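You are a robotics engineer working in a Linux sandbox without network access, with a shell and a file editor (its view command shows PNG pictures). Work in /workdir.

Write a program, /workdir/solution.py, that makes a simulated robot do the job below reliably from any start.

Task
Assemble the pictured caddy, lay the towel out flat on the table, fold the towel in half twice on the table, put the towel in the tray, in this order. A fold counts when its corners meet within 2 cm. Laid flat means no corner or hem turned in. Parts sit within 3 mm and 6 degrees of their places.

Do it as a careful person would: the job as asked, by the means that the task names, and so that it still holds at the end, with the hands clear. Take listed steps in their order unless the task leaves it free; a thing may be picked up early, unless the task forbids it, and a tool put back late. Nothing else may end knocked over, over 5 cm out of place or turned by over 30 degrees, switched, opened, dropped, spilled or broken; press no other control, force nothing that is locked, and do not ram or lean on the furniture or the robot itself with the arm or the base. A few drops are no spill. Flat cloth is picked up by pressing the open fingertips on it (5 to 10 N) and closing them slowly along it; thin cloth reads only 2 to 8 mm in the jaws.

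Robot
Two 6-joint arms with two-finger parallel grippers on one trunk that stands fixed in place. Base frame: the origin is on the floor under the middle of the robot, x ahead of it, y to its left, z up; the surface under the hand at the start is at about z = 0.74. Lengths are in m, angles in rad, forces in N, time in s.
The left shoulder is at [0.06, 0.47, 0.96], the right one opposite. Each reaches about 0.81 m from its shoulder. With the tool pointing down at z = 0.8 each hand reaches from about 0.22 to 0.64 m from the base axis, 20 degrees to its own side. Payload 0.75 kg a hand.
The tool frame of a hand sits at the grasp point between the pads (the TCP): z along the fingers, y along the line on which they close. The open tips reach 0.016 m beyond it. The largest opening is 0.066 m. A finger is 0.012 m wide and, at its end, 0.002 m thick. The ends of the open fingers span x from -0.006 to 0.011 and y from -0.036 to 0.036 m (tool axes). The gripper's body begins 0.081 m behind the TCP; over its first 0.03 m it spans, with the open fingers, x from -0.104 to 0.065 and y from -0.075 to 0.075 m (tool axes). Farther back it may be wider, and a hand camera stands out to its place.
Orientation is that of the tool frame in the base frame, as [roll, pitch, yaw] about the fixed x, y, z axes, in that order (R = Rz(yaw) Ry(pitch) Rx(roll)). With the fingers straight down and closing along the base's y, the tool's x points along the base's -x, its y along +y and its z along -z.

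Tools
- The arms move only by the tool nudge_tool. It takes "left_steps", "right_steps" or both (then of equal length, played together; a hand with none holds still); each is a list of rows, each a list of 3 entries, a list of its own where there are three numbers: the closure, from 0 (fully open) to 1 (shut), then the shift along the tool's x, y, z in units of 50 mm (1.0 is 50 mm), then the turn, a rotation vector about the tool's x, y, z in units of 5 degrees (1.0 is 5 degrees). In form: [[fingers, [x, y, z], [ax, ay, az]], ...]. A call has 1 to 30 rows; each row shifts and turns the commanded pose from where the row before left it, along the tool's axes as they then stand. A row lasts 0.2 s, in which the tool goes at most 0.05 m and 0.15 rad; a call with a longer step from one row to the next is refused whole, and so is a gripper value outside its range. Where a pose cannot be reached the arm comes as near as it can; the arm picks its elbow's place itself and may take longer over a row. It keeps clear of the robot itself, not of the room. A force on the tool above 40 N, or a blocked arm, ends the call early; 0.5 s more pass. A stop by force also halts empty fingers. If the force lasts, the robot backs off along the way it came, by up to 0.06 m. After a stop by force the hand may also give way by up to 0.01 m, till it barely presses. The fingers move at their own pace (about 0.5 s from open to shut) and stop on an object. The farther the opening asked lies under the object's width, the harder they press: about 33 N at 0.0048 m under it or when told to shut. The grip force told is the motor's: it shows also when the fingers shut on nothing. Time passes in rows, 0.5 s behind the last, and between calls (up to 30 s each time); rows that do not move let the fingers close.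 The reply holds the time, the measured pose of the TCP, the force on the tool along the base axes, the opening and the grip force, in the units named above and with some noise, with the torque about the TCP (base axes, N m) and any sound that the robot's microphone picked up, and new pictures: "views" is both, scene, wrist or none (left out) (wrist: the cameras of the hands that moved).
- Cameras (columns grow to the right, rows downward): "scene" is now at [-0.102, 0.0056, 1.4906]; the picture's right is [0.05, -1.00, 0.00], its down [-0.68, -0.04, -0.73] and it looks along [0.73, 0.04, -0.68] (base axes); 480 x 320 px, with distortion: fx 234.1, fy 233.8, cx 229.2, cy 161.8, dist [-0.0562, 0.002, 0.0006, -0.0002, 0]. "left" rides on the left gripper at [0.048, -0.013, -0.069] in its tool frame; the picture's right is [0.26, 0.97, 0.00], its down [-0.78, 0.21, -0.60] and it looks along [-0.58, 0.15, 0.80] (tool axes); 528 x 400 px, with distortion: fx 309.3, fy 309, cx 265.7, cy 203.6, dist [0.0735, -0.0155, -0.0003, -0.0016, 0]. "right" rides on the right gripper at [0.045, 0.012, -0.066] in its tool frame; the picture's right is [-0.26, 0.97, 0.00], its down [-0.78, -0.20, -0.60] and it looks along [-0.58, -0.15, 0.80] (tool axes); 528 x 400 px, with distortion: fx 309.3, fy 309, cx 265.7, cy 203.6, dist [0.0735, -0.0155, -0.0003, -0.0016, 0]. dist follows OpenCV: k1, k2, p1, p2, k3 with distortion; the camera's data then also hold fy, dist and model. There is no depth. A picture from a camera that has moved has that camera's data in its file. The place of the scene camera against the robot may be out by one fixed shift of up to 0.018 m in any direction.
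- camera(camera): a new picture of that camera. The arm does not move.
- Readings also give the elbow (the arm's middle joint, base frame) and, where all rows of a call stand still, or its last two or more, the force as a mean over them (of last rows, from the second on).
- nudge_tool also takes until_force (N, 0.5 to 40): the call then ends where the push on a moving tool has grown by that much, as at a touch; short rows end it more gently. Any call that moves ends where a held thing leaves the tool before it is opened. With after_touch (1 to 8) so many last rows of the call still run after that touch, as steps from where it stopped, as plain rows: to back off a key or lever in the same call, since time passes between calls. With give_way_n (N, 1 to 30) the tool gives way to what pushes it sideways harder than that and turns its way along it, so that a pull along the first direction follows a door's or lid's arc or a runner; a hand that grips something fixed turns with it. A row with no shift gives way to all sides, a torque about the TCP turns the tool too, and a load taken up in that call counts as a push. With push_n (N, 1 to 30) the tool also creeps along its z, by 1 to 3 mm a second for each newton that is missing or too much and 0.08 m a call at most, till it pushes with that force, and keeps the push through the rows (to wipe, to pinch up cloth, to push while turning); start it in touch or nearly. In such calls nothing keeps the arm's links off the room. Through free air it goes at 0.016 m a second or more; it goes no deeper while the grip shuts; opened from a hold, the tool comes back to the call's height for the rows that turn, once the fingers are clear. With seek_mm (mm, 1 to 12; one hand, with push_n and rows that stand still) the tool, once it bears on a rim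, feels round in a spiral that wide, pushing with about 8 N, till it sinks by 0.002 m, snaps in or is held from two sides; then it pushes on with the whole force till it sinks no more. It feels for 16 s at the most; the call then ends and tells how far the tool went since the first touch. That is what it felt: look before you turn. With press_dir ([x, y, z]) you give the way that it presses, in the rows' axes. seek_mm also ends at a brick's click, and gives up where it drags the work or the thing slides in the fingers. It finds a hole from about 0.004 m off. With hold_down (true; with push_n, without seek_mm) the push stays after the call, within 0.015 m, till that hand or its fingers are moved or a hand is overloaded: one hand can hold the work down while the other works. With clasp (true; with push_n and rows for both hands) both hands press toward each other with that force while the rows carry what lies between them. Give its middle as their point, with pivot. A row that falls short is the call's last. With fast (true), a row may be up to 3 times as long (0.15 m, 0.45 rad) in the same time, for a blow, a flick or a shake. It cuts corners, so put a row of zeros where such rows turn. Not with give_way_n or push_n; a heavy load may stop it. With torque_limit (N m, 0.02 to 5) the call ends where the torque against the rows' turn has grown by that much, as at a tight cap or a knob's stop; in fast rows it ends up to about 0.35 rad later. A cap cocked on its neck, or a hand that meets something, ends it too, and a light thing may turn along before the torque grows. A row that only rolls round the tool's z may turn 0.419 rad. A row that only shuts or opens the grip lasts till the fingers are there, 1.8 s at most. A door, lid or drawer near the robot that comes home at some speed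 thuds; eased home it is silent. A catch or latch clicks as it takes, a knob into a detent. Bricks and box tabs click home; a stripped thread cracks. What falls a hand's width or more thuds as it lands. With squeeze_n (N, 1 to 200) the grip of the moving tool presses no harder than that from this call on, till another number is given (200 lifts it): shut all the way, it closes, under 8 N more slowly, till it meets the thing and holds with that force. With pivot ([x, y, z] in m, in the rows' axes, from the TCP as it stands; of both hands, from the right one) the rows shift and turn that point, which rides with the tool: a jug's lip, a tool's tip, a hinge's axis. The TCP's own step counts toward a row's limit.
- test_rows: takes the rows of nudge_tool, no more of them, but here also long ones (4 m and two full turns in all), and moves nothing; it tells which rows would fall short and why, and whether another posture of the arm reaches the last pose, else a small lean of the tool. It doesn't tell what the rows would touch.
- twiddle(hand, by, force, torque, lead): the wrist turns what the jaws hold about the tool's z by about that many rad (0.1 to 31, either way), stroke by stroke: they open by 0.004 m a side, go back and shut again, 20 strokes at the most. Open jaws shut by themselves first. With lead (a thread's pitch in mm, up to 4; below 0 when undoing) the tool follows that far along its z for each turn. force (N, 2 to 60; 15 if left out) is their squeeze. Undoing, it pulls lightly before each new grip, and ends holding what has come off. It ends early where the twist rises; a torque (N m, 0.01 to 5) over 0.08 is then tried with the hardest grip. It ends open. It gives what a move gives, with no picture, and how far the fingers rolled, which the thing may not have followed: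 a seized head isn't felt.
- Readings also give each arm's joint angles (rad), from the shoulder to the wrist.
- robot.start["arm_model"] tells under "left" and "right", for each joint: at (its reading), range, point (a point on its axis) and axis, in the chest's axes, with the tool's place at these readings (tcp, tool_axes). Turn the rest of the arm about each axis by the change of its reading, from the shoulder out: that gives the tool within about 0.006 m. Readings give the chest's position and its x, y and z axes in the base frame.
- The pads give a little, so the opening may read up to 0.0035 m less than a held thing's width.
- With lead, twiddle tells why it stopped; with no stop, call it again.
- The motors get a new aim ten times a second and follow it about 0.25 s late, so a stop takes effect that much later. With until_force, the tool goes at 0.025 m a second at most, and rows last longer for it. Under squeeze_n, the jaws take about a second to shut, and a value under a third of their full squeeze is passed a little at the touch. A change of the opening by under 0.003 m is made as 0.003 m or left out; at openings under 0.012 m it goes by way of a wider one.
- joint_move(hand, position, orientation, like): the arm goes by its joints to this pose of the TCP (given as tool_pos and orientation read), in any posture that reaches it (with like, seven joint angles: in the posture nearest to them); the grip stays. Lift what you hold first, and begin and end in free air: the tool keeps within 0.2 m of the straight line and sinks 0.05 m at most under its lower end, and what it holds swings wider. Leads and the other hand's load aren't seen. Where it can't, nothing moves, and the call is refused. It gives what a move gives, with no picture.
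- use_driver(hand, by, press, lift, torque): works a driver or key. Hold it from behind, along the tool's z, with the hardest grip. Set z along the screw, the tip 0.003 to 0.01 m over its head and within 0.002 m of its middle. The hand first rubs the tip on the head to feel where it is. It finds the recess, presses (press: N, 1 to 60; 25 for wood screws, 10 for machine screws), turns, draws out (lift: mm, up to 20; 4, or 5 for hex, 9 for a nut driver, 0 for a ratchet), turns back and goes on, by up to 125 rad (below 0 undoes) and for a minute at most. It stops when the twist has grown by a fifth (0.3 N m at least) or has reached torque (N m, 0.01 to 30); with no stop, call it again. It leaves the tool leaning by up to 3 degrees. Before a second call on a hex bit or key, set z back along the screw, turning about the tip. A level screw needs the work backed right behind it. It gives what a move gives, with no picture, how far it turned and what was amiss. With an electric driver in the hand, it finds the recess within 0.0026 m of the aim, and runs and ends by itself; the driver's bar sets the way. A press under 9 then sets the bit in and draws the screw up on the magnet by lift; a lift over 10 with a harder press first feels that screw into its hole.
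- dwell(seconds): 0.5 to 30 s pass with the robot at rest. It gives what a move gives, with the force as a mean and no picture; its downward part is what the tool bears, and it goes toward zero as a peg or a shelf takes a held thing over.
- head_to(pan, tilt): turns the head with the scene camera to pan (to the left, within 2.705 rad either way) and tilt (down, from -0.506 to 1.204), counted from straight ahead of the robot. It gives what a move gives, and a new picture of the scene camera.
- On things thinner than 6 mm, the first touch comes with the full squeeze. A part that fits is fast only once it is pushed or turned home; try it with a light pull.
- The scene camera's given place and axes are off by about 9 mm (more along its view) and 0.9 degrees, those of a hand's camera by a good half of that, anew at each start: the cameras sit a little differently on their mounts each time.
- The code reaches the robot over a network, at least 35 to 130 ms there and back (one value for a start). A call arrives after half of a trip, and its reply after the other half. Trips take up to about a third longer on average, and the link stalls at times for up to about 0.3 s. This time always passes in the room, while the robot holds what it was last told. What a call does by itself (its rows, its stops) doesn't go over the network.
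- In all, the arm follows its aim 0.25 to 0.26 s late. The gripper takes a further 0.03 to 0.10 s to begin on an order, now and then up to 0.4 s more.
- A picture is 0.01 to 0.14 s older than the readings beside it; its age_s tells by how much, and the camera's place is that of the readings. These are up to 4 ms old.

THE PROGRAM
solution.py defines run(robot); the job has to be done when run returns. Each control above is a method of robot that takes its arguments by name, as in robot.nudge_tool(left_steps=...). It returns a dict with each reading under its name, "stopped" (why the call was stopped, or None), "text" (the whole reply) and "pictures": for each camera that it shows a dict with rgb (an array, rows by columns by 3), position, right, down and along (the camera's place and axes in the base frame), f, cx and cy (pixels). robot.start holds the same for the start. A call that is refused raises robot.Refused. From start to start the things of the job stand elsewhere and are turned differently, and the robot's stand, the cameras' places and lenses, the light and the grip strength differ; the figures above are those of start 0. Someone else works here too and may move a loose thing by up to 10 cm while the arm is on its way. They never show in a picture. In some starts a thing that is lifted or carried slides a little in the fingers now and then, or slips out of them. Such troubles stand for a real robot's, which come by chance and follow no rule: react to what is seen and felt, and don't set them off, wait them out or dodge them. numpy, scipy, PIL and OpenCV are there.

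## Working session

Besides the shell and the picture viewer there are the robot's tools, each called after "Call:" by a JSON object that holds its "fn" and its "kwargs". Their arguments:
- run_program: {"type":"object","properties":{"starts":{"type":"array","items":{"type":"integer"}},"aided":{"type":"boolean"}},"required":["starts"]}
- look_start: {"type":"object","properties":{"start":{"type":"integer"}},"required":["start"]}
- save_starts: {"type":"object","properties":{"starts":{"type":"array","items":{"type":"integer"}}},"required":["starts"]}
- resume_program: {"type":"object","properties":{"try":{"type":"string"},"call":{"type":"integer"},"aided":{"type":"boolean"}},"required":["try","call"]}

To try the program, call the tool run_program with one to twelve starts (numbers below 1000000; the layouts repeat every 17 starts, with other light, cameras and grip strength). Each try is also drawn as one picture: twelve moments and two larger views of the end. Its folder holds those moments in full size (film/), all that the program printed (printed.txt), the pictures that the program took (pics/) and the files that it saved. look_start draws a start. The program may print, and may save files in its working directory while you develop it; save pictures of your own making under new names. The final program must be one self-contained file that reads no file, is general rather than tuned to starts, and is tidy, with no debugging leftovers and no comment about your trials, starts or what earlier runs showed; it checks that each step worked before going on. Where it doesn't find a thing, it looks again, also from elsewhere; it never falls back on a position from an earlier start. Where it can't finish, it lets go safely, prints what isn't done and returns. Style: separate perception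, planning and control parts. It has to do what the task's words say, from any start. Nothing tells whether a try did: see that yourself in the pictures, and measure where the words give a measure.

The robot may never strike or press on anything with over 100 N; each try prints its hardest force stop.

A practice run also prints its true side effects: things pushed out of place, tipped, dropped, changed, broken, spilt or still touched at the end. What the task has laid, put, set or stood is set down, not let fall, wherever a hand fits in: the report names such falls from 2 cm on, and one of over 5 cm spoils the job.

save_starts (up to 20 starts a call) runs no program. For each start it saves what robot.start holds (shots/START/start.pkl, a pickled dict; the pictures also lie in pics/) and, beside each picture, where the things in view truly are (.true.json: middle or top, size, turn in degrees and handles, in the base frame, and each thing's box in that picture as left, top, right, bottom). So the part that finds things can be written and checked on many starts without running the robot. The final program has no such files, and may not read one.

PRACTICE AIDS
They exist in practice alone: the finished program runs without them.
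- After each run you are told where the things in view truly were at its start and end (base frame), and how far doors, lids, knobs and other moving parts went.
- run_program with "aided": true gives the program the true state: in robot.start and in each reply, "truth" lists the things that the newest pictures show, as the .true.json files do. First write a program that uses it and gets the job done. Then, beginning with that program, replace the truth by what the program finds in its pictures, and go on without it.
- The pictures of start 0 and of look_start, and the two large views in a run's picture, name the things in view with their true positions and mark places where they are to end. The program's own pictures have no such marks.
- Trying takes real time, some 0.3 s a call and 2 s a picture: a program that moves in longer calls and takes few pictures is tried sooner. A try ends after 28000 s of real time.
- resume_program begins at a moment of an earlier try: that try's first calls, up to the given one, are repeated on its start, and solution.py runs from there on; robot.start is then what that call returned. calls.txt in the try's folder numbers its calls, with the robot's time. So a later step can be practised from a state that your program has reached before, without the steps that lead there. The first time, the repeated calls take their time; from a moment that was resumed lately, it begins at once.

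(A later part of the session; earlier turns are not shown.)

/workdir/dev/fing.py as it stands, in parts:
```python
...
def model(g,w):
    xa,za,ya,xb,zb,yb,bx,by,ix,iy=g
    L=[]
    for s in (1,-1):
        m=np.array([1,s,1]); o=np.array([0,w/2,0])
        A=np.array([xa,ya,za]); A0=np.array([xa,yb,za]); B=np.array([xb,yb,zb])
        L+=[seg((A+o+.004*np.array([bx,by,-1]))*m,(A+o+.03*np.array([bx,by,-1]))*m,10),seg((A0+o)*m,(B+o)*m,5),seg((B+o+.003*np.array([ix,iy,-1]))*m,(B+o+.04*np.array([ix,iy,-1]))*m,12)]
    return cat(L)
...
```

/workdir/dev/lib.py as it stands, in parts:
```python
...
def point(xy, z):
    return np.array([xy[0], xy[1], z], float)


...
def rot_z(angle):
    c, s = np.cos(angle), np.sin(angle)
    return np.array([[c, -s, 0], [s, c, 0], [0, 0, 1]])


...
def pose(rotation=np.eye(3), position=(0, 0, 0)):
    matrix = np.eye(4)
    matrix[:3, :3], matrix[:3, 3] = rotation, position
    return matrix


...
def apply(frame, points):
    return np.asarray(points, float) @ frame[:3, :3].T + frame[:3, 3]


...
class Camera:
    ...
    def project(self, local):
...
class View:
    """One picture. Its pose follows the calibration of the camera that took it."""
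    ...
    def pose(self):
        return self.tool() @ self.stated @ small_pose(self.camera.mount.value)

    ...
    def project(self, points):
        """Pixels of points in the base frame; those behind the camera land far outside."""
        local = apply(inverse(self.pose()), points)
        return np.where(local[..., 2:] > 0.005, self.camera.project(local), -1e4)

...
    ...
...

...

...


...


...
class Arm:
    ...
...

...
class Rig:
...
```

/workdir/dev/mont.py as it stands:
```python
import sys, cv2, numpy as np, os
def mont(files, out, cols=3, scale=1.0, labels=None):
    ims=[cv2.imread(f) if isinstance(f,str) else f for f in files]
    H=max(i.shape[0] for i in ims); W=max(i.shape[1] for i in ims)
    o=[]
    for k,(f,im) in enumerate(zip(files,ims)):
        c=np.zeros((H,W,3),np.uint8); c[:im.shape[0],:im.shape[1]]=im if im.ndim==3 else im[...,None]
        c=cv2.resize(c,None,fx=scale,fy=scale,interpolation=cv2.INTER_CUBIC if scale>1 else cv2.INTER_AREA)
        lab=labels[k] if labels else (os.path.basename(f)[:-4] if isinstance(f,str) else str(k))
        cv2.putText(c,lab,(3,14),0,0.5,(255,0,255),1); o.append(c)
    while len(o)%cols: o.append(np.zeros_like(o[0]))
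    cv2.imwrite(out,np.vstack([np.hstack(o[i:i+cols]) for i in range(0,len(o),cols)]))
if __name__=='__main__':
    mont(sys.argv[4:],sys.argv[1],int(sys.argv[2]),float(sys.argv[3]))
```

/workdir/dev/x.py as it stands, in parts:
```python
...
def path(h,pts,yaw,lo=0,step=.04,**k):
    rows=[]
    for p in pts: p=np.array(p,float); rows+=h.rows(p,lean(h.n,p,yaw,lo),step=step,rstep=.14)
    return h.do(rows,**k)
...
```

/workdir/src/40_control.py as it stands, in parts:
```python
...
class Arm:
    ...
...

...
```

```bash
                fill_hull(hidden, self.project(apply(self.tool(), finger_outline(self.width, side))))
        hidden[[0, 1, -1]] = hidden[:, [0, -1]] = 1
        return ~grown(hidden, 2 if self.joints is None else 4)

    def likeness(self, colour, tolerance):
        """From 1 where a pixel has this colour to 0 where it is far from it."""
        offset = (self.tones[..., :2] - np.float32(colour)) / tolerance
        return np.exp(-0.5 * (offset**2).sum(2))


def wood_tone(view):
    """The colour of the table top in this picture: the commonest warm colour on it."""
    grid = np.stack(np.meshgrid(np.arange(0.33, 0.75, 0.005), np.arange(-0.9, 0.36, 0.005), [TABLE]), -1)
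    pixels = view.project(grid.reshape(-1, 3))
    colours = sample(view.tones, pixels[lookup(view.clear, pixels)][None])[0, :, :2]
    centre = np.median(colours[colours[:, 0] > np.percentile(colours[:, 0], 70)], 0)
    for _ in range(4):
        centre = colours[np.linalg.norm(colours - centre, axis=1) < 0.1].mean(0)
    return np.float32([*centre, 0])


class Shape:
    """A thing's form: convex solids that make its outline, and rims that show inside it."""

    def __init__(self, colour, solids, rims=()):
        self.colour, self.solids, self.rims = colour, solids, rims


class Body:
    """A shape at a pose, in the room or (held) in the frame of the tool that looks at it."""

    RESTING = (1e-5, 1e-5, 0.3, 0.03, 0.03, 1e-6)
    FREE = (0.15, 0.15, 0.3, 0.02, 0.02, 0.01)

    def __init__(self, shape, origin, spread=RESTING, held=False):
        self.shape, self.origin, self.held = shape, origin, held
        self.error = Unknown(*spread)
        self.support = 0.0

    def pose(self, view=None):
        frame = self.origin @ small_pose(self.error.value)
        return view.tool() @ frame if self.held and view else frame

    @property
    def place(self):
        return self.pose()[:3, 3]

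    @property
    def yaw(self):
        return bearing(self.pose()[:3, 0])


def spaced(line, pixels, spacing):
    """Evenly spaced points along a line in space whose vertices show at these pixels."""
    run = np.r_[0, np.cumsum(np.minimum(np.linalg.norm(np.diff(pixels, axis=0), axis=1), 900))]
    stations = np.arange(spacing / 2, run[-1] - 0.5, spacing)
    return tuple(np.stack([np.interp(stations + ahead, run, c) for c in line.T], -1) for ahead in (0, 0.5))


class Edges:
    """The edges of one body that a view should show, and where they are found in it."""

    def __init__(self, view, body, others, spacing):
        self.view, self.body = view, body
        frame = body.pose(view)
        to_camera = inverse(view.pose()) @ frame
        cover = np.zeros(view.clear.shape, np.uint8)
        for other in others:
            if other is not body and self.covers(other):
                for solid in other.shape.solids:
                    pixels = view.project(apply(other.pose(view), solid))
                    if (pixels > -1e4).all():
                        fill_hull(cover, pixels)
        free = view.clear & ~grown(cover, 3)
        own = np.zeros_like(cover)
        lines = [(line, False) for line in body.shape.rims]
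        for solid in body.shape.solids:
            local = apply(to_camera, solid)
            if (local[:, 2] > 0.005).all():
                fill_hull(own, view.camera.project(local))
                order = cv2.convexHull(np.float32(local[:, :2] / local[:, 2:]), returnPoints=False)[:, 0]
                lines.append((solid[np.r_[order, order[0]]], True))
        if not body.shape.solids:
            lines = [(line, True) for line in body.shape.rims]
        found = [(np.zeros((0, 3)), np.zeros((0, 2)), np.zeros((0, 2)), np.zeros(0, bool))]
        for line, outline in lines:
            points, ahead = spaced(line, view.project(apply(frame, line)), spacing)
            pixels = view.project(apply(frame, points))
            along = unit(view.project(apply(frame, ahead)) - pixels)
            normals = np.c_[along[:, 1], -along[:, 0]]
            at_outline = ~lookup(own > 0, pixels + 2 * normals) | (not outline) & ~lookup(own > 0, pixels - 2 * normals)
            keep = lookup(free, pixels) & (at_outline == outline)
            found.append((points[keep], pixels[keep], normals[keep], np.full(keep.sum(), outline)))
        self.points, self.pixels, self.normals, self.outline = map(np.concatenate, zip(*found))
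        self.free = free

    def covers(self, other):
        """Whether the other body is the one in front where the two overlap in the picture."""
        view, eye = self.view, self.view.eye()
        ranges = []
        for body in (other, self.body):
            if not body.shape.solids:
                return body is self.body
            points = apply(body.pose(view), np.vstack(body.shape.solids))
            ranges.append((points[:, 2].min(), points[:, 2].max(), length(points.mean(0) - eye)))
        (low, high, far), (own_low, own_high, own_far) = ranges
        if low > own_low + 0.003 or own_low > low + 0.003:
            return low > own_low or (high > own_high + 0.003 and far < own_far)
        return high > own_high + 0.01 or far < own_far

    def search(self, reach):
        """Moves each point to the best edge within `reach` pixels across it."""
        self.weights = np.zeros(len(self.points))
        if not len(self.points):
            return self
        steps = np.arange(-reach - 1.5, reach + 1.6, 0.5)
        across = self.pixels[:, None] + steps[:, None] * self.normals[:, None]
        along = self.normals[:, None, ::-1] * [1, -1]
        profile = sum(sample(self.view.tones, across + k * along) for k in (-1.5, 0, 1.5)) / 3
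        change = np.linalg.norm((profile[:, 2:] - profile[:, :-2]) * [1, 1, 0.35], axis=2)
        if self.body.shape.colour is not None:
            foreign = np.linalg.norm(profile[..., :2] - self.body.shape.colour, axis=2)
            change[self.outline] = (foreign[:, 2:] - foreign[:, :-2])[self.outline]
            change[~self.outline] *= reach <= 3
        before, middle, after = change[:, :-2], change[:, 1:-1], change[:, 2:]
        steps, across = steps[2:-2], across[:, 2:-2]
        peaks = (middle > before) & (middle >= after) & (middle > 0.015) & lookup(self.free, across)
        merit = peaks * np.sqrt(np.clip(middle, 0, 0.15)) * np.exp(-0.8 * (steps / reach)**2)
        best = np.arange(len(merit)), merit.argmax(1)
        bend = np.minimum(before[best] - 2 * middle[best] + after[best], -1e-6)
        offset = steps[best[1]] + np.clip(0.25 * (before[best] - after[best]) / bend, -0.25, 0.25)
        self.pixels = self.pixels + offset[:, None] * self.normals
        self.weights = peaks[best] * np.clip(middle[best] / 0.06, 0, 1) * np.where(self.outline, 1, 0.6)
        return self

    def relative(self):
        return inverse(self.view.pose()) @ self.body.pose(self.view)

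    def residuals(self):
        seen = self.view.camera.project(apply(self.relative(), self.points))
        return ((seen - self.pixels) * self.normals).sum(1)

    def slopes(self, unknowns):
        """Derivatives of the residuals by the numbers in these unknowns."""
        camera, relative, step = self.view.camera, self.relative(), 1e-5
        local = apply(relative, self.points)
        seen = camera.project(local)
        pull = np.stack([((camera.project(local + step * axis) - seen) * self.normals).sum(1)
                         for axis in np.eye(3)], 1) / step
        back = inverse(relative)
        involved = [self.body.error, camera.mount] + (camera.model.unknowns if camera.model else [])
        twists = []
        for unknown in unknowns:
            for i in range(len(unknown.value)):
                motion = np.eye(4)
                if unknown in involved:
                    unknown.value[i] += step
                    motion = self.relative() @ back
                    unknown.value[i] -= step
                twists.append([motion[2, 1], motion[0, 2], motion[1, 0], *motion[:3, 3]])
        return np.c_[np.cross(local, pull), pull] @ np.array(twists).T / step


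def fit(views, bodies, reaches, others=(), calibrate=()):
    """Moves the bodies, and the unknowns in `calibrate`, till their edges lie on those in the
    views. Each body's `support` then tells the share of its edges that was found there."""
    unknowns = [body.error for body in bodies] + list(calibrate)
    spread = np.concatenate([unknown.spread for unknown in unknowns])
    everything = list(bodies) + list(others)
    for reach in reaches:
        spacing = 5 if reach <= 6 else 9
        matches = [Edges(view, body, everything, spacing).search(reach) for view in views for body in bodies]
        useful = [edges for edges in matches if edges.weights.any()]
        if not useful:
            break
        slopes = np.vstack([edges.slopes(unknowns) for edges in useful]) * spread
        weights = np.concatenate([edges.weights for edges in useful])
        residuals = np.concatenate([edges.residuals() for edges in useful])
        values = np.concatenate([unknown.value for unknown in unknowns]) / spread
        noise, change = max(reach / 4, 0.6), np.zeros(len(values))
        for scale in (2 * noise, 1.5 * noise, noise, noise):
            trust = weights / (1 + ((residuals + slopes @ change) / scale)**2) / (2 * noise)**2
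            change = -np.linalg.solve(slopes.T @ (slopes * trust[:, None]) + np.eye(len(values)),
                                      slopes.T @ (trust * residuals) + values)
        for unknown, part in zip(unknowns, np.split(change * spread, np.cumsum([len(u.value) for u in unknowns]))):
            unknown.value += part
    for body in bodies:
        own = [edges for edges in matches if edges.body is body and len(edges.points)]
        hits = [((np.abs(e.residuals()) < 1.3) & (e.weights > 0))[e.outline] for e in own]
        hits = np.concatenate(hits + [np.zeros(5, bool)])
        body.support = float(hits.mean())
    return matches
E
cat > 22_things.py <<'E'
# ======================================================================================
# Perception: the rigid things
# ======================================================================================

WOOD, WHITE = (0.0, 0.0), (-0.2, -0.27)  # colours, counted from that of the table top
TEAL, OLIVE, YELLOW = (-0.95, -0.18), (-0.27, 0.2), (-0.12, 0.11)


def outline(half_x, half_y, z, radius=0.0, x=0.0):
    """A level, closed line: a rectangle with rounded corners, or a circle."""
    points = []
    for quarter, (sx, sy) in enumerate(((1, 1), (-1, 1), (-1, -1), (1, -1))):
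        for angle in (quarter + np.linspace(0, 1, 9 if radius else 1)) * np.pi / 2:
            points.append([x + sx * (half_x - radius), sy * (half_y - radius), z] + radius * heading(angle))
    return np.array(points + points[:1])


def circle(radius, z, x=0.0):
    return outline(radius, radius, z, radius, x)


def prism(half_x, half_y, low, high, radius=0.0, x=0.0):
    return np.vstack([outline(half_x, half_y, z, radius, x) for z in (low, high)])


TRAY_SIZE = np.array([0.31, 0.24, 0.028])
TRAY_FLOOR = 0.004
TRAY = Shape(WHITE, [np.vstack([outline(0.155, 0.12, 0.028, 0.02), outline(0.15, 0.115, 0.0, 0.02)])])
BOARD_HEIGHT = 0.008
BOARD = Shape(YELLOW, [prism(0.095, 0.09, 0, BOARD_HEIGHT, 0.008)])
CADDY_FLOOR, CADDY_TOP, WELL_X, RING_X = 0.012, 0.022, -0.035, 0.048
CADDY = Shape(WHITE, [prism(0.082, 0.038, 0, CADDY_FLOOR), prism(0.047, 0.035, 0, CADDY_TOP, x=WELL_X),
                      prism(0.031, 0.031, 0, CADDY_TOP, 0.031, RING_X)],
              [outline(0.042, 0.03, CADDY_TOP, x=WELL_X), circle(0.0275, CADDY_TOP, RING_X)])
TABLE_EDGE = Shape(WOOD, [], [np.linspace([0.0, -1.0, 0.0], [0.0, 0.0, 0.0], 40)])


class Chart:
    """A map of a part of the table, seen from straight above."""

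    def __init__(self, low, high, cell):
        self.low, self.cell = np.array(low[:2], float), cell
        xs, ys = (np.arange(a, b, cell) for a, b in zip(low[:2], high[:2]))
        self.xy = np.stack(np.meshgrid(xs, ys, indexing="ij"), -1)
        self.shape = self.xy.shape[:2]

    def cells(self, points):
        """Column and row of points."""
        return ((np.asarray(points)[..., :2] - self.low) / self.cell)[..., ::-1]

    def places(self, cells):
        return np.asarray(cells, float)[..., ::-1] * self.cell + self.low

    def pixels(self, view, z):
        return view.project(np.dstack([self.xy, np.full(self.shape, z)]))

    def merge(self, views, images, z):
        """The mean of what the views' images show at height z, and how many views show it."""
        total, count = np.zeros(self.shape, np.float32), np.zeros(self.shape, np.float32)
        for view, image in zip(views, images):
            pixels = self.pixels(view, z)
            seen = lookup(view.clear, pixels)
            total += seen * sample(image.astype(np.float32), pixels)
            count += seen
        return total / np.maximum(count, 1), count

    def match(self, evidence, line, yaws, margin):
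        """Where a footprint fits best, with evidence inside it and none in a margin round it.
        Returns the score (1 at best), the place and the yaw."""
        half = int((np.linalg.norm(line[:, :2], axis=1).max() + margin) / self.cell) + 2
        best = (-np.inf, None, None)
        for yaw in yaws:
            inside = np.zeros((2 * half + 1,) * 2, np.uint8)
            fill_hull(inside, (line @ rot_z(yaw).T)[:, 1::-1] / self.cell + half)
            rim = grown(inside, round(margin / self.cell)) & (inside == 0)
            template = np.float32(inside / inside.sum() - rim / rim.sum()) / 2
            scores = cv2.filter2D(np.float32(evidence), -1, template, borderType=cv2.BORDER_CONSTANT)
            _, score, _, cell = cv2.minMaxLoc(scores)
            if score > best[0]:
                best = (score, self.places(cell), yaw)
        return best


def whiteness(view):
    """0 on the wood, 1 on white and grey things."""
    return np.clip(view.tones[..., :2] @ np.float32(WHITE) / np.dot(WHITE, WHITE), 0, 1)


def spot(views, chart, images, line, z, yaws, margin):
    """A first guess at a thing's place, from images that are 1 on it and 0 elsewhere."""
    share, count = chart.merge(views, images, z)
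    return chart.match((2 * share - 1) * (count > 0), line, yaws, margin)


def spot_tray(views):
    chart = Chart((0.2, -0.7), (0.85, 0.35), 0.005)
    images = [view.likeness(WHITE, 0.11) > 0.5 for view in views]
    score, xy, yaw = spot(views, chart, images, outline(0.155, 0.12, 0), TABLE + 0.02,
                          np.radians(np.arange(-90, 90, 4)), 0.02)
    return Body(TRAY, pose(rot_z(yaw), point(xy, TABLE))) if score > 0.4 else None


def spot_table_edges(views):
    """The near and the left edge of the table, as bodies whose x axis points off the table."""
    chart = Chart((0.1, -0.8), (1.0, 0.85), 0.004)
    share, count = chart.merge(views, [view.likeness(WOOD, 0.12) > 0.5 for view in views], TABLE)
    wood = (2 * share - 1) * (count > 0)
    near = np.argmin(np.cumsum(wood[:, chart.xy[0, :, 1] < 0.3].mean(1)))
    left = np.argmax(np.cumsum(wood[near:].mean(0) - 0.1 * wood[near:].mean(0).max()))
    x, y = chart.xy[near, left]
    spread = (1e-5, 1e-5, 0.05, 0.03, 1e-5, 1e-6)
    return (Body(TABLE_EDGE, pose(rot_z(np.pi), (x, y - 1.04, TABLE)), spread),
            Body(TABLE_EDGE, pose(rot_z(np.pi / 2), (x + 0.04, y, TABLE)), spread))
E
cat > 40_control.py <<'E'
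# ======================================================================================
# Control: moving the soft arms exactly, gripping, taking pictures
# ======================================================================================

ROW_TIME = 0.2
FRICTION = np.array([3.3, 17.0, 9.0, 3.5, 4.3, 4.5]) * 1e-3    # how far each joint trails its command
COMPLIANCE = np.array([3.0, 3.4, 1.5, 5.0, 5.0, 5.0]) * 1e-3   # rad that a joint gives per N m


def sag(joints, force):
    """How far the joints give under the arm's weight and a force on the tool."""
    axes, pivots = joint_axes(joints)
    (_, _, tool), (elbow, wrist, tcp) = links(joints)
    loads = [(elbow / 2, -7.8 * UP, 2), ((elbow + wrist) / 2, -8.8 * UP, 3),
             (wrist + 0.08 * tool[:, 2], -7.8 * UP, 6), (tcp, force, 6)]
    torques = np.zeros(6)
    for place, load, carried_by in loads:
        torques[:carried_by] += (np.cross(place - pivots, load) * axes).sum(1)[:carried_by]
    return COMPLIANCE * torques


class Motion:
    """A planned run of one arm: for each row the joint angles, opening and force of pressing."""

    def __init__(self, arm):
        self.arm = arm
        self.steps = [(arm.joints, arm.opening, arm.press)]

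    @property
    def tool(self):
        return self.arm.model.tool(self.steps[-1][0])

    def add(self, path, opening=None, press=None):
        _, old_opening, old_press = self.steps[-1]
        opening = old_opening if opening is None else opening
        press = old_press if press is None else press
        for share, joints in zip(np.linspace(0, 1, len(path) + 1)[1:], path):
            self.steps.append((joints, old_opening + share * (opening - old_opening),
                               old_press + share * (press - old_press)))
        return self

    def rows_to(self, target, speed):
        distance, angle = separation(self.tool, target)
        return max(1, int(np.ceil(max(distance / speed, angle / 0.6) / ROW_TIME)))

    def line(self, target, speed=0.15, rows=None, **changes):
        """Goes on to a pose along a straight line."""
        start, path = self.tool, [self.steps[-1][0]]
        rows = rows or self.rows_to(target, speed)
        for share in np.linspace(0, 1, rows + 1)[1:]:
            joints = self.arm.model.solve(blend(start, target, share), path[-1])
            if joints is None:
                raise Failure(f"the {self.arm.side} arm cannot reach {target[:3, 3].round(2)}")
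            path.append(joints)
        return self.add(path[1:], **changes)

    def shift(self, shift, speed=0.15, **options):
        return self.line(shifted(self.tool, shift), speed, **options)

    def swing(self, joints, speed=0.2, **changes):
        """Goes on to a posture by turning all joints evenly."""
        start = self.steps[-1][0]
        tools = [forward(q) for q in np.linspace(start, joints, 9)]
        distance, angle = np.sum([separation(a, b) for a, b in zip(tools, tools[1:])], 0)
        rows = int(np.ceil(max(distance / speed, angle / 0.6, np.abs(joints - start).max() / 0.9, 0.01) / ROW_TIME))
        return self.add(np.linspace(start, joints, rows + 1)[1:], **changes)

    def wait(self, rows, **changes):
        return self.add([self.steps[-1][0]] * rows, **changes)

    def commands(self):
        """Poses to command, which lead the planned ones by the joints' friction and sag."""
        arm, lead, commands = self.arm, np.zeros(6), []
        for (before, _, _), (joints, opening, press) in zip(self.steps, self.steps[1:]):
            step = joints - before
            lead = FRICTION * np.clip(step / 5e-4, -1, 1)
            commands.append((arm.model.shoulder @ forward(joints + lead - sag(joints, press * UP)), opening))
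        return commands


class Arm:
    """One arm with its gripper and camera."""

    def __init__(self, rig, side):
        self.rig, self.side = rig, side
        self.model = ArmModel(side)
        self.camera = Camera(rig.reading["pictures"][side], self.model)
        self.opening, self.press = OPENING, 0.0
        self.command = None

    def read(self, name):
        return np.array(self.rig.reading[f"{self.side}_{name}"], float)

    @property
    def joints(self):
        stated = pose(Rotation.from_euler("xyz", self.read("orientation")).as_matrix(), self.read("tool_pos"))
        angles = self.read("joint angles")[[0, 1, 3, 4, 5, 6]]
        if self.side == "left":
            angles *= [-1, 1, 1, -1, 1, -1]
        exact = backward(inverse(self.model.shoulder) @ stated, angles, 0.605)
        return angles if exact is None or np.abs(exact - angles).max() > 0.05 else exact

    @property
    def tool(self):
        return self.model.tool(self.joints)

    @property
    def width(self):
        return float(self.read("grip_width"))

    def plan(self):
        return Motion(self)

    def take_over(self):
        """Makes the commanded pose known by commanding the pose at which the arm stands."""
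        joints = self.joints
        self.command = self.model.shoulder @ forward(joints - sag(joints, 0 * UP))
        angles = Rotation.from_matrix(self.command[:3, :3]).as_euler("xyz")
        self.rig.call("joint_move", hand=self.side, position=self.command[:3, 3].tolist(),
                      orientation=angles.tolist())

    def row(self, command, opening):
        step = inverse(self.command) @ command
        rotation = turn_vector(step[:3, :3])
        self.command = self.command @ pose(turn(rotation), step[:3, 3])
        return [float(np.clip(1 - opening / OPENING, 0, 1)), (step[:3, 3] / 0.05).tolist(),
                (rotation / np.radians(5)).tolist()]

    def view(self, picture):
        return View(self.camera, picture, self.joints, self.width)

    def look(self):
        return self.view(self.rig.call("camera", camera=self.side)["pictures"][self.side])


class Rig:
    """The robot: both arms and the scene camera."""

    def __init__(self, robot):
        self.robot = robot
        self.reading = dict(robot.start)
        self.camera = Camera(self.reading["pictures"]["scene"])
        self.left, self.right = Arm(self, "left"), Arm(self, "right")

    def call(self, tool, **arguments):
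        try:
            reply = getattr(self.robot, tool)(**arguments)
        except self.robot.Refused as refusal:
            raise Failure(f"{tool} was refused: {refusal}") from refusal
        self.reading.update(reply)
        return reply

    def look(self):
        return View(self.camera, self.call("camera", camera="scene")["pictures"]["scene"])

    def play(self, *motions, look=False, **options):
        """Runs the motions of one or both arms together; with `look`, returns their views."""
        count = max(len(motion.steps) for motion in motions)
        tracks = []
        for motion in motions:
            if motion.arm.command is None:
                motion.arm.take_over()
            commands = motion.wait(count + 1 - len(motion.steps)).commands()
            tracks.append(commands[:-1] + commands[-2:-1] + commands[-1:])
        rows = {motion.arm: [] for motion in motions}
        for aims in zip(*tracks):
            starts = [arm.command for arm in rows]
            gaps = np.array([separation(start, aim) for start, (aim, _) in zip(starts, aims)])
            parts = max(1, int(np.ceil((gaps / [0.049, 0.147]).max())))
            for part in range(1, parts + 1):
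                for arm, start, (aim, opening) in zip(rows, starts, aims):
                    rows[arm].append(arm.row(blend(start, aim, part / parts), opening))
        for motion in motions:
            _, motion.arm.opening, motion.arm.press = motion.steps[-1]
        total = len(rows[motions[0].arm])
        for first in range(0, total, 30):
            steps = {f"{arm.side}_steps": own[first:first + 30] for arm, own in rows.items()}
            if look and first + 30 >= total:
                options["views"] = "wrist"
            reply = self.call("nudge_tool", **steps, **options)
            if reply["stopped"]:
                for arm in rows:
                    arm.command, arm.press = None, 0.0
                raise Failure(f"a move was stopped: {reply['stopped']}")
        return [arm.view(reply["pictures"][arm.side]) for arm in rows] if look else None
E
cat > 30_planning.py <<'E'
# ======================================================================================
# Planning: postures from which to look and to grasp
# ======================================================================================

def resting_posture(side):
    """Folded back over the arm's own stand, out of the scene camera's view of the work."""
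    return np.array([0.45 if side == "left" else -0.6, -0.75, 1.85, 0.0, 1.75, 0.0])


def gaze(eye_in_tool, eye, target, roll):
    """A tool pose whose camera stands at `eye` and shows the target in the part of its picture
    that the fingers leave free. With roll 0 the fingers close across the base's x axis."""
    sight = unit(eye_in_tool[:3, :3] @ [0.0, -0.33, 1.0])
    start = pointing_down(roll)
    wanted = unit(np.asarray(target) - eye)
    axis = np.cross(start @ sight, wanted)
    rotation = turn(unit(axis) * np.arctan2(length(axis), start @ sight @ wanted)) @ start
    return pose(rotation, eye - rotation @ eye_in_tool[:3, 3])


def comfortable(joints):
    """Whether a posture exists and keeps the wrist away from its singular and end positions."""
    return joints is not None and joints[4] > 0.3 and abs(joints[3]) < 1.5 and abs(joints[5]) < 2.7


def survey_postures(model, eye_in_tool, targets, low, high, count):
    """Postures, as different as can be, that look at the targets from within a box."""
    random = np.random.default_rng(0)
    found = []
    for attempt in range(1500):
        which = attempt % len(targets)
        eye = random.uniform(low, high)
        sight = targets[which] - eye
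        tool = gaze(eye_in_tool, eye, targets[which], random.uniform(-2.4, 2.4))
        joints = model.solve(tool)
        steep = -sight[2] > 0.6 * length(sight)
        if comfortable(joints) and abs(joints[5]) < 1.7 and steep and tool[2, 2] < -0.5:
            found.append((which, joints))
    chosen = []
    for turn_number in range(count):
        options = [q for which, q in found if which == turn_number % len(targets)] or [q for _, q in found]
        if not options:
            raise Failure("no posture from which to look")
        weights = np.array([1.5, 1.5, 1.5, 1.0, 1.0, 0.6])
        chosen.append(max(options, key=lambda q: min((length((q - c) * weights) for c in chosen), default=0)))
    return chosen


def shortest_tour(start, postures):
    """The postures in an order that always goes on to the nearest."""
    postures, tour = list(postures), [start]
    while postures:
        tour.append(postures.pop(int(np.argmin([length(q - tour[-1]) for q in postures]))))
    return tour[1:]
E
cat > /workdir/dev/build.py <<'E'
# build.py final  -> solution.py from src/ ; build.py NAME -> library + dev/exp/NAME.py (dev wrapper)
import sys,glob
src=[open(f).read().strip('\n') for f in sorted(glob.glob('/workdir/src/*.py'))]
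lib='\n\n\n'.join(src)+'\n'
open('/workdir/dev/lib.py','w').write(lib)
if len(sys.argv)>1:
    if sys.argv[1]=='final': open('/workdir/solution.py','w').write(lib)
    else:
        open('/workdir/solution.py','w').write(lib+'\n\n'+open('/workdir/dev/wrap.py').read()+'\n'+open(f'/workdir/dev/exp/{sys.argv[1]}.py').read())
E
mkdir -p /workdir/dev/exp; cat > /workdir/dev/wrap.py <<'E'
import pickle, time, traceback, os
np.set_printoptions(precision=4,suppress=True,linewidth=200)
NOTE=[]
def note(*a):
    with open('notes.txt','a') as f: print(*a,file=f)
class Log:
    def __init__(s,robot):
        s.r=robot; s.Refused=robot.Refused; s.start=robot.start; s.n=0; s.truth={}; s.f=open('log.pkl','wb'); s.put('start',{},robot.start)
    def put(s,n,k,r):
        pickle.dump((n,k,r),s.f); s.f.flush()
        for t in r.get('truth',[]): s.truth[t['name']]=t
    def __getattr__(s,n):
        def f(**k):
            t=time.time(); r=getattr(s.r,n)(**k); r['wall']=time.time()-t; s.n+=1; s.put(n,k,r); return r
        return f
def guarded(fn):
    def run(robot):
        cv2.setNumThreads(1); t=time.time()
        try: fn(Log(robot))
        except Exception: note(traceback.format_exc()); print('EXC',traceback.format_exc()[-300:])
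        note('wall',round(time.time()-t),'cpu',round(time.process_time()))
    return run
E
cat > /workdir/dev/exp/cal1.py <<'E'
@guarded
def run(robot):
    rig=Rig(robot); L,R=rig.left,rig.right
    rig.play(*[a.plan().swing(resting_posture(a.side)) for a in (L,R)])
    sv=rig.look(); tray=spot_tray([sv]); near,left=spot_table_edges([sv]); c=tray.place
    note('tray',c,tray.yaw,robot.truth['tray'],near.place,left.place)
    for a in (L,R):
        eye=a.look().stated
        if a is L:
            tg=[c+[0,.03,0],np.array([near.place[0]+.03,left.place[1]-.05,TABLE]),c+[-.08,.08,0],c+[0,.06,0]]; lo,hi=(.22,c[1]+.05,.99),(.6,.45,1.2)
        else:
            tg=[c,np.array([.4,c[1]-.25,TABLE]),c+[-.08,-.08,0],np.array([.45,c[1]-.2,TABLE])]; lo,hi=(.22,c[1]-.45,.99),(.6,c[1]+.05,1.2)
        for q in shortest_tour(a.joints,survey_postures(a.model,eye,tg,lo,hi,12)):
            rig.play(a.plan().swing(q),look=True); note(a.side,q.round(2),((a.joints-q)*1000).round(1),(separation(a.tool,a.model.tool(q))[0]*1000).__round__(1))
        rig.play(a.plan().swing(resting_posture(a.side)))
    rig.look()
E
cd /workdir/dev; python3 build.py cal1; cat > t.py <<'E'
from lib import *
import pickle,glob,json,time
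np.set_printoptions(precision=3,suppress=True,linewidth=200)
class Rb: pass
for i in range(17):
    r=Rb(); r.start=pickle.load(open(f'../shots/{i}/start.pkl','rb')); rig=Rig(r)
    T={t['name']:t for f in glob.glob(f'../shots/{i}/pics/*.true.json') for t in json.load(open(f))['things']}
    v=View(rig.camera,r.start['pictures']['scene']); t=time.time(); tr=spot_tray([v]); n,l=spot_table_edges([v]); tb=T['table']['top']
    print(i,rig.camera.wood[:2],rig.left.camera.wood[:2],rig.right.camera.wood[:2],tr and (tr.place[:2]-T['tray']['centre'][:2],round(np.degrees(tr.yaw)-T['tray']['yaw']-90)),round(n.place[0]-tb[0]+.405,3),round(l.place[1]-tb[1]-.9,3),round(time.time()-t,2))
print(rig.left.model.tool(resting_posture('left')))
E
python3 t.py
```

```text
0 [0.244 0.379] [0.311 0.413] [0.249 0.391] (array([ 0.016, -0.006]), 0) -0.004 -1.042 0.1
1 [0.257 0.335] [0.235 0.331] [0.284 0.358] (array([0.003, 0.   ]), 1) -0.014 0.02 0.1
2 [0.224 0.339] [0.216 0.322] [0.234 0.331] (array([0.005, 0.002]), 1) -0.012 -0.002 0.1
3 [0.214 0.322] [0.214 0.306] [0.217 0.327] (array([0.001, 0.018]), 2) -0.012 0.022 0.1
4 [0.196 0.289] [0.187 0.26 ] [0.185 0.279] (array([ 0.004, -0.003]), 3) -0.012 -1.058 0.09Traceback (most recent call last):
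  File "/workdir/dev/t.py", line 9, in <module>
    print(i,rig.camera.wood[:2],rig.left.camera.wood[:2],rig.right.camera.wood[:2],tr and (tr.place[:2]-T['tray']['centre'][:2],round(np.degrees(tr.yaw)-T['tray']['yaw']-90)),round(n.place[0]-tb[0]+.405,3),round(l.place[1]-tb[1]-.9,3),round(time.time()-t,2))
                                                                                                        ~^^^^^^^^
KeyError: 'tray'
```

```bash
cd /workdir/src; python3 - <<'E'
s=open('22_things.py').read()
s=s.replace("""    left = np.argmax(np.cumsum(wood[near:].mean(0) - 0.1 * wood[near:].mean(0).max()))
""","""    across = np.maximum(wood[near:], 0).mean(0)
    left = np.argmax(np.cumsum(across - 0.3 * across.max()) * (chart.xy[0, :, 1] > 0.1) - (chart.xy[0, :, 1] <= 0.1) * 1e6)
""")
s=s.replace("""    left = np.argmax(np.cumsum(across - 0.3 * across.max()) * (chart.xy[0, :, 1] > 0.1) - (chart.xy[0, :, 1] <= 0.1) * 1e6)
""","""    left = np.argmax(np.cumsum((across - 0.25 * across.max()) * (chart.xy[0, :, 1] > 0.15)))
""")
open('22_things.py','w').write(s)
E
cd ../dev; python3 build.py cal1; sed -i "s/tr and (tr/tr and 'tray' in T and (tr/" t.py; python3 t.py
```

```text
0 [0.244 0.379] [0.311 0.413] [0.249 0.391] (array([ 0.016, -0.006]), 0) -0.004 -0.006 0.09
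1 [0.257 0.335] [0.235 0.331] [0.284 0.358] (array([0.003, 0.   ]), 1) -0.014 0.024 0.09
2 [0.224 0.339] [0.216 0.322] [0.234 0.331] (array([0.005, 0.002]), 1) -0.012 0.006 0.09
3 [0.214 0.322] [0.214 0.306] [0.217 0.327] (array([0.001, 0.018]), 2) -0.012 0.026 0.09
4 [0.196 0.289] [0.187 0.26 ] [0.185 0.279] (array([ 0.004, -0.003]), 3) -0.012 -0.002 0.09
5 [0.293 0.361] [0.256 0.373] [0.293 0.375] False -0.006 0.024 0.09
6 [0.208 0.383] [0.221 0.356] [0.221 0.355] (array([0.008, 0.   ]), -1) -0.004 0.022 0.09
7 [0.199 0.31 ] [0.218 0.307] [0.199 0.302] (array([0.007, 0.012]), 1) -0.006 0.002 0.09
8 [0.214 0.331] [0.202 0.312] [0.218 0.304] (array([ 0.024, -0.005]), 0) 0.004 -0.004 0.09
9 [0.287 0.415] [0.241 0.36 ] [0.263 0.394] (array([0.011, 0.009]), 2) 0.0 0.056 0.09
10 [0.212 0.271] [0.187 0.261] [0.143 0.218] (array([ 0.008, -0.007]), -1) -0.002 -0.004 0.09
11 [0.222 0.331] [0.206 0.316] [0.188 0.302] (array([ 0.027, -0.015]), 0) 0.004 -0.014 0.09
12 [0.293 0.372] [0.283 0.372] [0.268 0.36 ] (array([0.05 , 0.009]), -1) 0.004 0.038 0.09
13 [0.262 0.354] [0.235 0.324] [0.22  0.327] (array([0.015, 0.006]), 1) 0.004 0.006 0.09
14 [0.231 0.321] [0.18  0.284] [0.21 0.3 ] (array([-0.006,  0.002]), -2) -0.022 0.024 0.09
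15 [0.196 0.258] [0.18  0.266] [0.17  0.261] (array([ 0.007, -0.017]), 2) 0.0 -0.006 0.09
16 [0.195 0.334] [0.232 0.327] [0.201 0.327] (array([0.012, 0.003]), 1) -0.006 0.012 0.09
[[-0.862 -0.435  0.259  0.208]
 [-0.417  0.9    0.125  0.541]
 [-0.287  0.    -0.958  1.165]
 [ 0.     0.     0.     1.   ]]
```

Call:
{"fn": "run_program", "kwargs": {"starts": [0,3,8,13], "aided": true}}

```text
start 0: the program ran to its end; ended at 98 s after 34 calls; force stops 0; side effects: none; picture: runs/008_start0/film.png
truly, at the start (base frame, m): sink caddy middle [0.32, -0.445, 0.751], turned -92.0 degrees; soap grid middle [0.445, -0.431, 0.758], turned -84.0 degrees; brush cup middle [0.457, -0.567, 0.773], turned 96.0 degrees; olive soap middle [0.575, -0.41, 0.76], turned -93.0 degrees; pot brush middle [0.642, -0.639, 0.756], turned 52.0 degrees; towel middle [0.507, 0.237, 0.761], its own corners [[0.552, 0.225, 0.741], [0.433, 0.115, 0.752], [0.53, 0.194, 0.797], [0.53, 0.418, 0.741]], 25% lying open; table top [0.645, -0.41, 0.74], turned 90.0 degrees; towel tray top [0.474, -0.194, 0.744], turned -96.0 degrees; tray middle [0.474, -0.194, 0.754], turned -96.0 degrees; yellow soap board middle [0.496, -0.469, 0.744], turned -84.0 degrees
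truly, at the end (base frame, m): sink caddy middle [0.32, -0.445, 0.751], turned -92.0 degrees; soap grid middle [0.445, -0.431, 0.758], turned -84.0 degrees; brush cup middle [0.457, -0.567, 0.773], turned 96.0 degrees; olive soap middle [0.575, -0.41, 0.76], turned -93.0 degrees; pot brush middle [0.642, -0.639, 0.756], turned 52.0 degrees; towel middle [0.507, 0.237, 0.761], its own corners [[0.552, 0.225, 0.741], [0.433, 0.115, 0.752], [0.53, 0.194, 0.797], [0.53, 0.418, 0.741]], 25% lying open; table top [0.645, -0.41, 0.74], turned 90.0 degrees; towel tray top [0.474, -0.194, 0.744], turned -96.0 degrees

start 3: the program ran to its end; ended at 98 s after 33 calls; force stops 0; side effects: none; picture: runs/008_start3/film.png
truly, at the start (base frame, m): sink caddy middle [0.319, -0.424, 0.751], turned -62.0 degrees; soap grid middle [0.44, -0.306, 0.758], turned 89.0 degrees; brush cup middle [0.454, -0.474, 0.77], turned -71.0 degrees; olive soap middle [0.566, -0.333, 0.76], turned -179.0 degrees; pot brush middle [0.552, -0.405, 0.79], turned 113.0 degrees; towel middle [0.513, 0.357, 0.765], its own corners [[0.578, 0.318, 0.742], [0.455, 0.25, 0.769], [0.497, 0.309, 0.809], [0.583, 0.545, 0.741]], 24% lying open; table top [0.645, -0.31, 0.74], turned 90.0 degrees; towel tray top [0.469, -0.088, 0.744], turned -106.0 degrees; tray middle [0.469, -0.088, 0.754], turned -106.0 degrees; yellow soap board middle [0.505, -0.365, 0.744], turned -90.0 degrees
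truly, at the end (base frame, m): sink caddy middle [0.319, -0.424, 0.751], turned -62.0 degrees; soap grid middle [0.44, -0.306, 0.758], turned 89.0 degrees; brush cup middle [0.454, -0.474, 0.77], turned -71.0 degrees; olive soap middle [0.566, -0.333, 0.76], turned -179.0 degrees; pot brush middle [0.552, -0.405, 0.79], turned 113.0 degrees; towel middle [0.513, 0.357, 0.765], its own corners [[0.578, 0.318, 0.742], [0.455, 0.25, 0.769], [0.497, 0.309, 0.809], [0.583, 0.545, 0.741]], 24% lying open; table top [0.645, -0.31, 0.74], turned 90.0 degrees; towel tray top [0.469, -0.088, 0.744], turned -106.0 degrees

start 8: the program ran to its end; ended at 107 s after 34 calls; force stops 0; side effects: none; picture: runs/008_start8/film.png
truly, at the start (base frame, m): sink caddy middle [0.325, -0.493, 0.751], turned -61.0 degrees; soap grid middle [0.505, -0.4, 0.758], turned -91.0 degrees; brush cup middle [0.461, -0.481, 0.773], turned -91.0 degrees; olive soap middle [0.598, -0.413, 0.76], turned -176.0 degrees; pot brush middle [0.555, -0.483, 0.79], turned -91.0 degrees; towel middle [0.501, 0.326, 0.759], its own corners [[0.527, 0.235, 0.741], [0.399, 0.288, 0.774], [0.463, 0.361, 0.747], [0.683, 0.432, 0.741]], 28% lying open; table top [0.645, -0.36, 0.74], turned 90.0 degrees; towel tray top [0.476, -0.14, 0.744], turned -80.0 degrees; tray middle [0.476, -0.14, 0.754], turned -80.0 degrees; yellow soap board middle [0.509, -0.424, 0.744], turned -91.0 degrees
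truly, at the end (base frame, m): sink caddy middle [0.325, -0.493, 0.751], turned -61.0 degrees; soap grid middle [0.505, -0.4, 0.758], turned -91.0 degrees; brush cup middle [0.461, -0.481, 0.773], turned -91.0 degrees; olive soap middle [0.598, -0.413, 0.76], turned -176.0 degrees; pot brush middle [0.555, -0.483, 0.79], turned -91.0 degrees; towel middle [0.501, 0.326, 0.759], its own corners [[0.527, 0.235, 0.741], [0.399, 0.288, 0.774], [0.463, 0.361, 0.747], [0.683, 0.432, 0.741]], 28% lying open; table top [0.645, -0.36, 0.74], turned 90.0 degrees; towel tray top [0.476, -0.14, 0.744], turned -80.0 degrees

start 13: the program ran to its end; ended at 101 s after 35 calls; force stops 0; side effects: none; picture: runs/008_start13/film.png
truly, at the start (base frame, m): sink caddy middle [0.332, -0.456, 0.751], turned -70.0 degrees; soap grid middle [0.473, -0.431, 0.758], turned 79.0 degrees; brush cup middle [0.527, -0.546, 0.773], turned -25.0 degrees; olive soap middle [0.582, -0.452, 0.76], turned 143.0 degrees; pot brush middle [0.685, -0.537, 0.756], turned 92.0 degrees; towel middle [0.449, 0.305, 0.763], its own corners [[0.489, 0.223, 0.758], [0.385, 0.201, 0.744], [0.417, 0.342, 0.776], [0.572, 0.448, 0.741]], 25% lying open; table top [0.645, -0.41, 0.74], turned 90.0 degrees; towel tray top [0.465, -0.216, 0.744], turned -93.0 degrees; tray middle [0.465, -0.216, 0.754], turned -93.0 degrees; yellow soap board middle [0.505, -0.465, 0.744], turned -90.0 degrees; caddy leaflet middle [0.771, -0.287, 0.873], turned -81.0 degrees
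truly, at the end (base frame, m): sink caddy middle [0.332, -0.456, 0.751], turned -70.0 degrees; soap grid middle [0.473, -0.431, 0.758], turned 79.0 degrees; brush cup middle [0.527, -0.546, 0.773], turned -25.0 degrees; olive soap middle [0.582, -0.452, 0.76], turned 143.0 degrees; pot brush middle [0.685, -0.537, 0.756], turned 92.0 degrees; towel middle [0.449, 0.305, 0.763], its own corners [[0.489, 0.223, 0.758], [0.385, 0.201, 0.744], [0.417, 0.342, 0.776], [0.572, 0.448, 0.741]], 25% lying open; table top [0.645, -0.41, 0.74], turned 90.0 degrees; towel tray top [0.465, -0.216, 0.744], turned -93.0 degrees
```

```bash
cd /workdir/dev; cat > d.py <<'E'
from lib import *
import pickle,glob,json,time,os,sys
from mont import mont
np.set_printoptions(precision=3,suppress=True,linewidth=200)
def readlog(run):
    p=glob.glob(f'/workdir/runs/{run}*/log.pkl') if not os.path.isdir(f'/workdir/runs/{run}') else [f'/workdir/runs/{run}/log.pkl']
    f=open(p[0],'rb'); L=[]
    while True:
        try: L.append(pickle.load(f))
        except Exception: break
    return L[0] if isinstance(L[0],list) else L
class Rb: pass
def load(run):
    L=readlog(run); r=Rb(); r.start=L[0][2]; rig=Rig(r); V={'scene':[],'left':[],'right':[]}; T={}
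    for i,(n,k,rep) in enumerate(L):
        rig.reading.update(rep); T={**T,**{t['name']:t for t in rep.get('truth',[])}}
        for c,p in rep.get('pictures',{}).items():
            v=View(rig.camera,p) if c=='scene' else getattr(rig,c).view(p); v.call=i; v.truth=T; V[c].append(v)
    return rig,V,T
def bgr(v,sc=1,mask=False):
    im=np.ascontiguousarray(v.rgb[...,::-1]).copy()
    if mask: im[~v.clear]=im[~v.clear]//2+np.uint8([70,0,0])
    return cv2.resize(im,None,fx=sc,fy=sc,interpolation=cv2.INTER_CUBIC)
def dots(im,uv,col=(0,0,255),sc=1,r=1.):
    for u in uv:
        if abs(u).max()<3000: cv2.circle(im,tuple(np.round(((u+.5)*sc-.5)*16).astype(int)),int(r*16),col,-1,cv2.LINE_AA,4)
    return im
def show(v,matches,sc=1,mask=True):
    im=bgr(v,sc,mask)
    for e in matches:
        if e.view is v and len(e.points):
            ok=(abs(e.residuals())<1.3)&(e.weights>0); uv=v.camera.project(apply(e.relative(),e.points))
            dots(im,uv[ok],(0,200,0),sc); dots(im,uv[~ok],(0,0,255),sc)
    return im
def tpose(t,off=0):
    return pose(rot_z(np.radians(t['yaw'])+off),point(t['centre'],t['foot_top_z'][0]))
E
cat > t.py <<'E'
from d import *
for run in sys.argv[1:]:
    rig,V,T=load(run); t=time.time()
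    sv=V['scene'][1]; tray=spot_tray([sv]); near,left=spot_table_edges([sv])
    views=V['left'][2:]+V['right'][2:]+[sv]; U=rig.left.model.unknowns+rig.right.model.unknowns+[rig.camera.mount]
    M=fit(views,[tray],[48,40,28,18,10],calibrate=U)
    near,left=spot_table_edges(views)
    M=fit(views,[tray,near,left],[14,9,6,4,3,2,2],calibrate=U)
    print(run,round(time.time()-t,1),tray.support,near.support,left.support,(tray.place-T['tray']['centre'])*1000,np.degrees(tray.yaw)-T['tray']['yaw'],near.place,np.degrees(near.yaw),left.place,np.degrees(left.yaw))
    for a in (rig.left,rig.right):
        m=a.model; print('  ',np.degrees(m.offsets.value).round(1),np.degrees(m.stand.value[:3]).round(2),(m.stand.value[3:]*1000).round(1),np.degrees(m.mount.value[:3]).round(2),(m.mount.value[3:]*1000).round(1))
    print('   med',np.median(abs(np.concatenate([e.residuals() for e in M if len(e.points)]))))
mont([show(v,M) for v in views],'../view/a.png',5,.72)
E
python3 t.py 008_start3 008_start8 008_start13 008_start0; cat ../runs/008_start0/notes.txt
```

```text
008_start3 2.1 0.9058211074301941 0.16997167138810199 0.024154589371980676 [  2.556   4.175 -14.   ] 89.7795278738728 [ 0.253 -0.448  0.74 ] -179.74664881565062 [0.288 0.593 0.74 ] 89.812383445448
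   [-0.1 -0.2  0.2  3.  -0.  -0.1] [ 0.52  0.04 -0.39] [-1.3 -6.1  2.8] [-0.02  0.06  0.03] [ 0.6 -4.3 14.4]
   [ 0.1  0.   0.  -1.6 -1.8 -1.4] [-0.79  0.12  0.58] [-0.8  7.4  7.1] [-0.08  0.21  0.14] [-7.6 -1.3 -1.2]
   med 0.47895002462862746
008_start8 2.1 0.8404255319148937 0.1860759493670886 0.06070287539936102 [  5.124   4.549 -14.   ] 89.9282157676616 [ 0.25  -0.508  0.74 ] 179.58937189195868 [0.288 0.551 0.74 ] 86.68119019808186
   [-0.1 -1.2 -0.2  3.2 -2.4  2.8] [ 0.63  1.58 -0.48] [-6.   0.5  8.9] [-0.81  0.18  0.16] [ 1.  -3.3  4.2]
   [-0.4 -0.  -1.   5.8  1.2 -1.4] [ 0.78  0.78 -1.7 ] [ 3.  -1.6 -0.8] [ 0.63  0.   -0.07] [ 3.2 -2.5  4. ]
   med 0.6229737938716077
008_start13 2.0 0.8697967086156825 0.11558441558441558 0.12179487179487179 [ -5.755   0.222 -14.   ] 89.01018105252354 [ 0.242 -0.572  0.74 ] -179.6757062786254 [0.28  0.479 0.74 ] 89.46034099103025
   [-0.2 -0.4 -0.1  1.7 -1.1  2. ] [ 0.05  0.57 -0.68] [-3.7 -1.4 -2.3] [-0.08 -0.04  0.07] [-2.  -7.   8.2]
   [-0.3  0.1 -1.2  2.9  3.4 -0.2] [-0.66  1.5  -1.1 ] [3.9 1.5 8.1] [ 0.15 -0.02 -0.05] [ 0.7 -6.5 -1.9]
   med 0.6737692089077012
008_start0 2.1 0.9160873882820258 0.1681614349775785 0.0657439446366782 [ -6.156  -0.182 -14.   ] 89.73396113727755 [ 0.241 -0.552  0.74 ] 179.63816328351146 [0.28  0.485 0.74 ] 89.80201151205391
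   [ 0.   0.3  0.2 -0.5  0.4  0.9] [ 0.07 -0.04  0.09] [-0.5 -1.6  2.4] [0.26 0.01 0.02] [0.2 4.3 9.2]
   [ 0.2 -0.6 -0.3 -2.8  1.5 -0.1] [-0.33  1.03  0.72] [-1.4  2.2  1.8] [-0.09 -0.32 -0.18] [  1.8   3.5 -14.8]
   med 0.6123073695152761
tray [ 0.49 -0.2   0.74] -0.10471975511965978 {'name': 'tray', 'centre': [0.474, -0.194, 0.754], 'size': [0.24, 0.31, 0.028], 'yaw': -96.0, 'tilt': 0, 'foot_top_z': [0.74, 0.768]} [ 0.236 -0.544  0.74 ] [0.276 0.496 0.74 ]
left [-0.11  0.32  1.74 -0.01  1.72  0.11] [ 4.9 -4.  -2.8 -0.1  3.   6.3] 2.4
left [ 0.12  0.47  0.88 -0.93  2.08  0.28] [-1.3 -8.8 14.4  7.1 -3.4 -0.1] 1.9
left [-0.73  0.71  0.52 -0.22  1.71  1.45] [ 1.6 -5.7  6.5 -0.3 -3.6  1. ] 1.5
left [-1.38  0.62  0.7   0.61  1.67  0.71] [ 0.5  2.7 -0.3 -2.7  2.   3.1] 1.7
left [-1.26  0.4   1.42  0.4   1.02  0.02] [-6.5  4.8  0.3  4.1  0.1 -8.8] 3.7
left [-0.97 -0.28  1.8   0.41  1.98  1.04] [ 3.7 -1.6 -0.2 -3.2 -5.7  0.5] 0.8
left [-0.87 -0.02  1.99 -0.13  0.55  1.37] [ 2.7  2.7 -3.4  4.4  4.8 -3.3] 1.7
left [-1.16  0.01  2.08  1.4   0.37  1.45] [ 3.4 -1.9  5.9  2.1 -2.6 -0.9] 2.4
left [-0.31 -0.44  2.26 -1.07  1.07 -0.16] [ 3.8 -5.5  1.7  7.   6.3 -1.9] 2.1
left [-0.39  0.47  1.36 -1.1   1.11 -1.37] [ 3.1 -7.   8.7  0.4  0.1  4.7] 2.4
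left [-0.98  0.03  1.79 -0.29  0.49 -1.69] [-2.5 -4.7  6.6 -0.9 -1.5 -2.9] 2.1
left [ 0.02 -0.59  1.94 -0.21  1.68 -1.69] [-0.8 -6.   4.   2.2 -4.8 -0.1] 0.6
right [-0.67 -0.43  2.62  0.87  1.07 -0.48] [-6.9  1.9 -5.7 -8.6  9.6  5. ] 1.7
right [ 0.15 -0.56  2.4  -0.08  0.94 -0.89] [-1.5 -3.3 -0.9 -0.3 -1.1 -2.9] 1.3
right [-0.48 -0.12  1.67  0.26  1.67 -1.5 ] [ 1.  -2.7  9.4  0.2 -4.7 -1. ] 2.2
right [ 0.39  0.16  1.22  0.09  1.75 -0.62] [ 4.5 -3.9 -0.5 -1.5  2.6  3.7] 2.5
right [ 1.21 -0.22  1.85 -0.58  1.64 -0.9 ] [ 1.7 -3.3 -2.7  1.9  1.2  0.5] 1.7
right [ 0.98  0.7   0.94 -0.78  2.16 -1.68] [ -0.9 -14.5   7.2   5.5  -1.6   4.9] 4.4
right [-0.01  0.94  0.55  0.75  2.05  0.47] [ -2.1   4.8 -24.1   4.3   9.    7.1] 4.2
right [-0.46  0.39  1.31  0.79  1.92  1.1 ] [ 3.1  4.2 -2.5 -2.9  0.   0.4] 1.7
right [-0.9  -0.19  2.12  0.87  1.63  1.46] [-0.3  2.2 -6.2 -1.7  2.1  1.6] 1.4
right [0.23 0.23 1.64 0.54 1.09 1.7 ] [ 0.9 -2.2 -1.6  0.4  1.8 -1.6] 1.6
right [ 0.77 -0.39  2.17 -0.32  1.31  1.48] [-3.  -3.2 -0.7  3.3  0.1 -8.4] 0.9
right [-0.28 -1.    2.75  0.51  0.82  1.45] [-21.6   5.3  -3.8  22.2   0.6 -37. ] 3.5
wall 139 cpu 2
```

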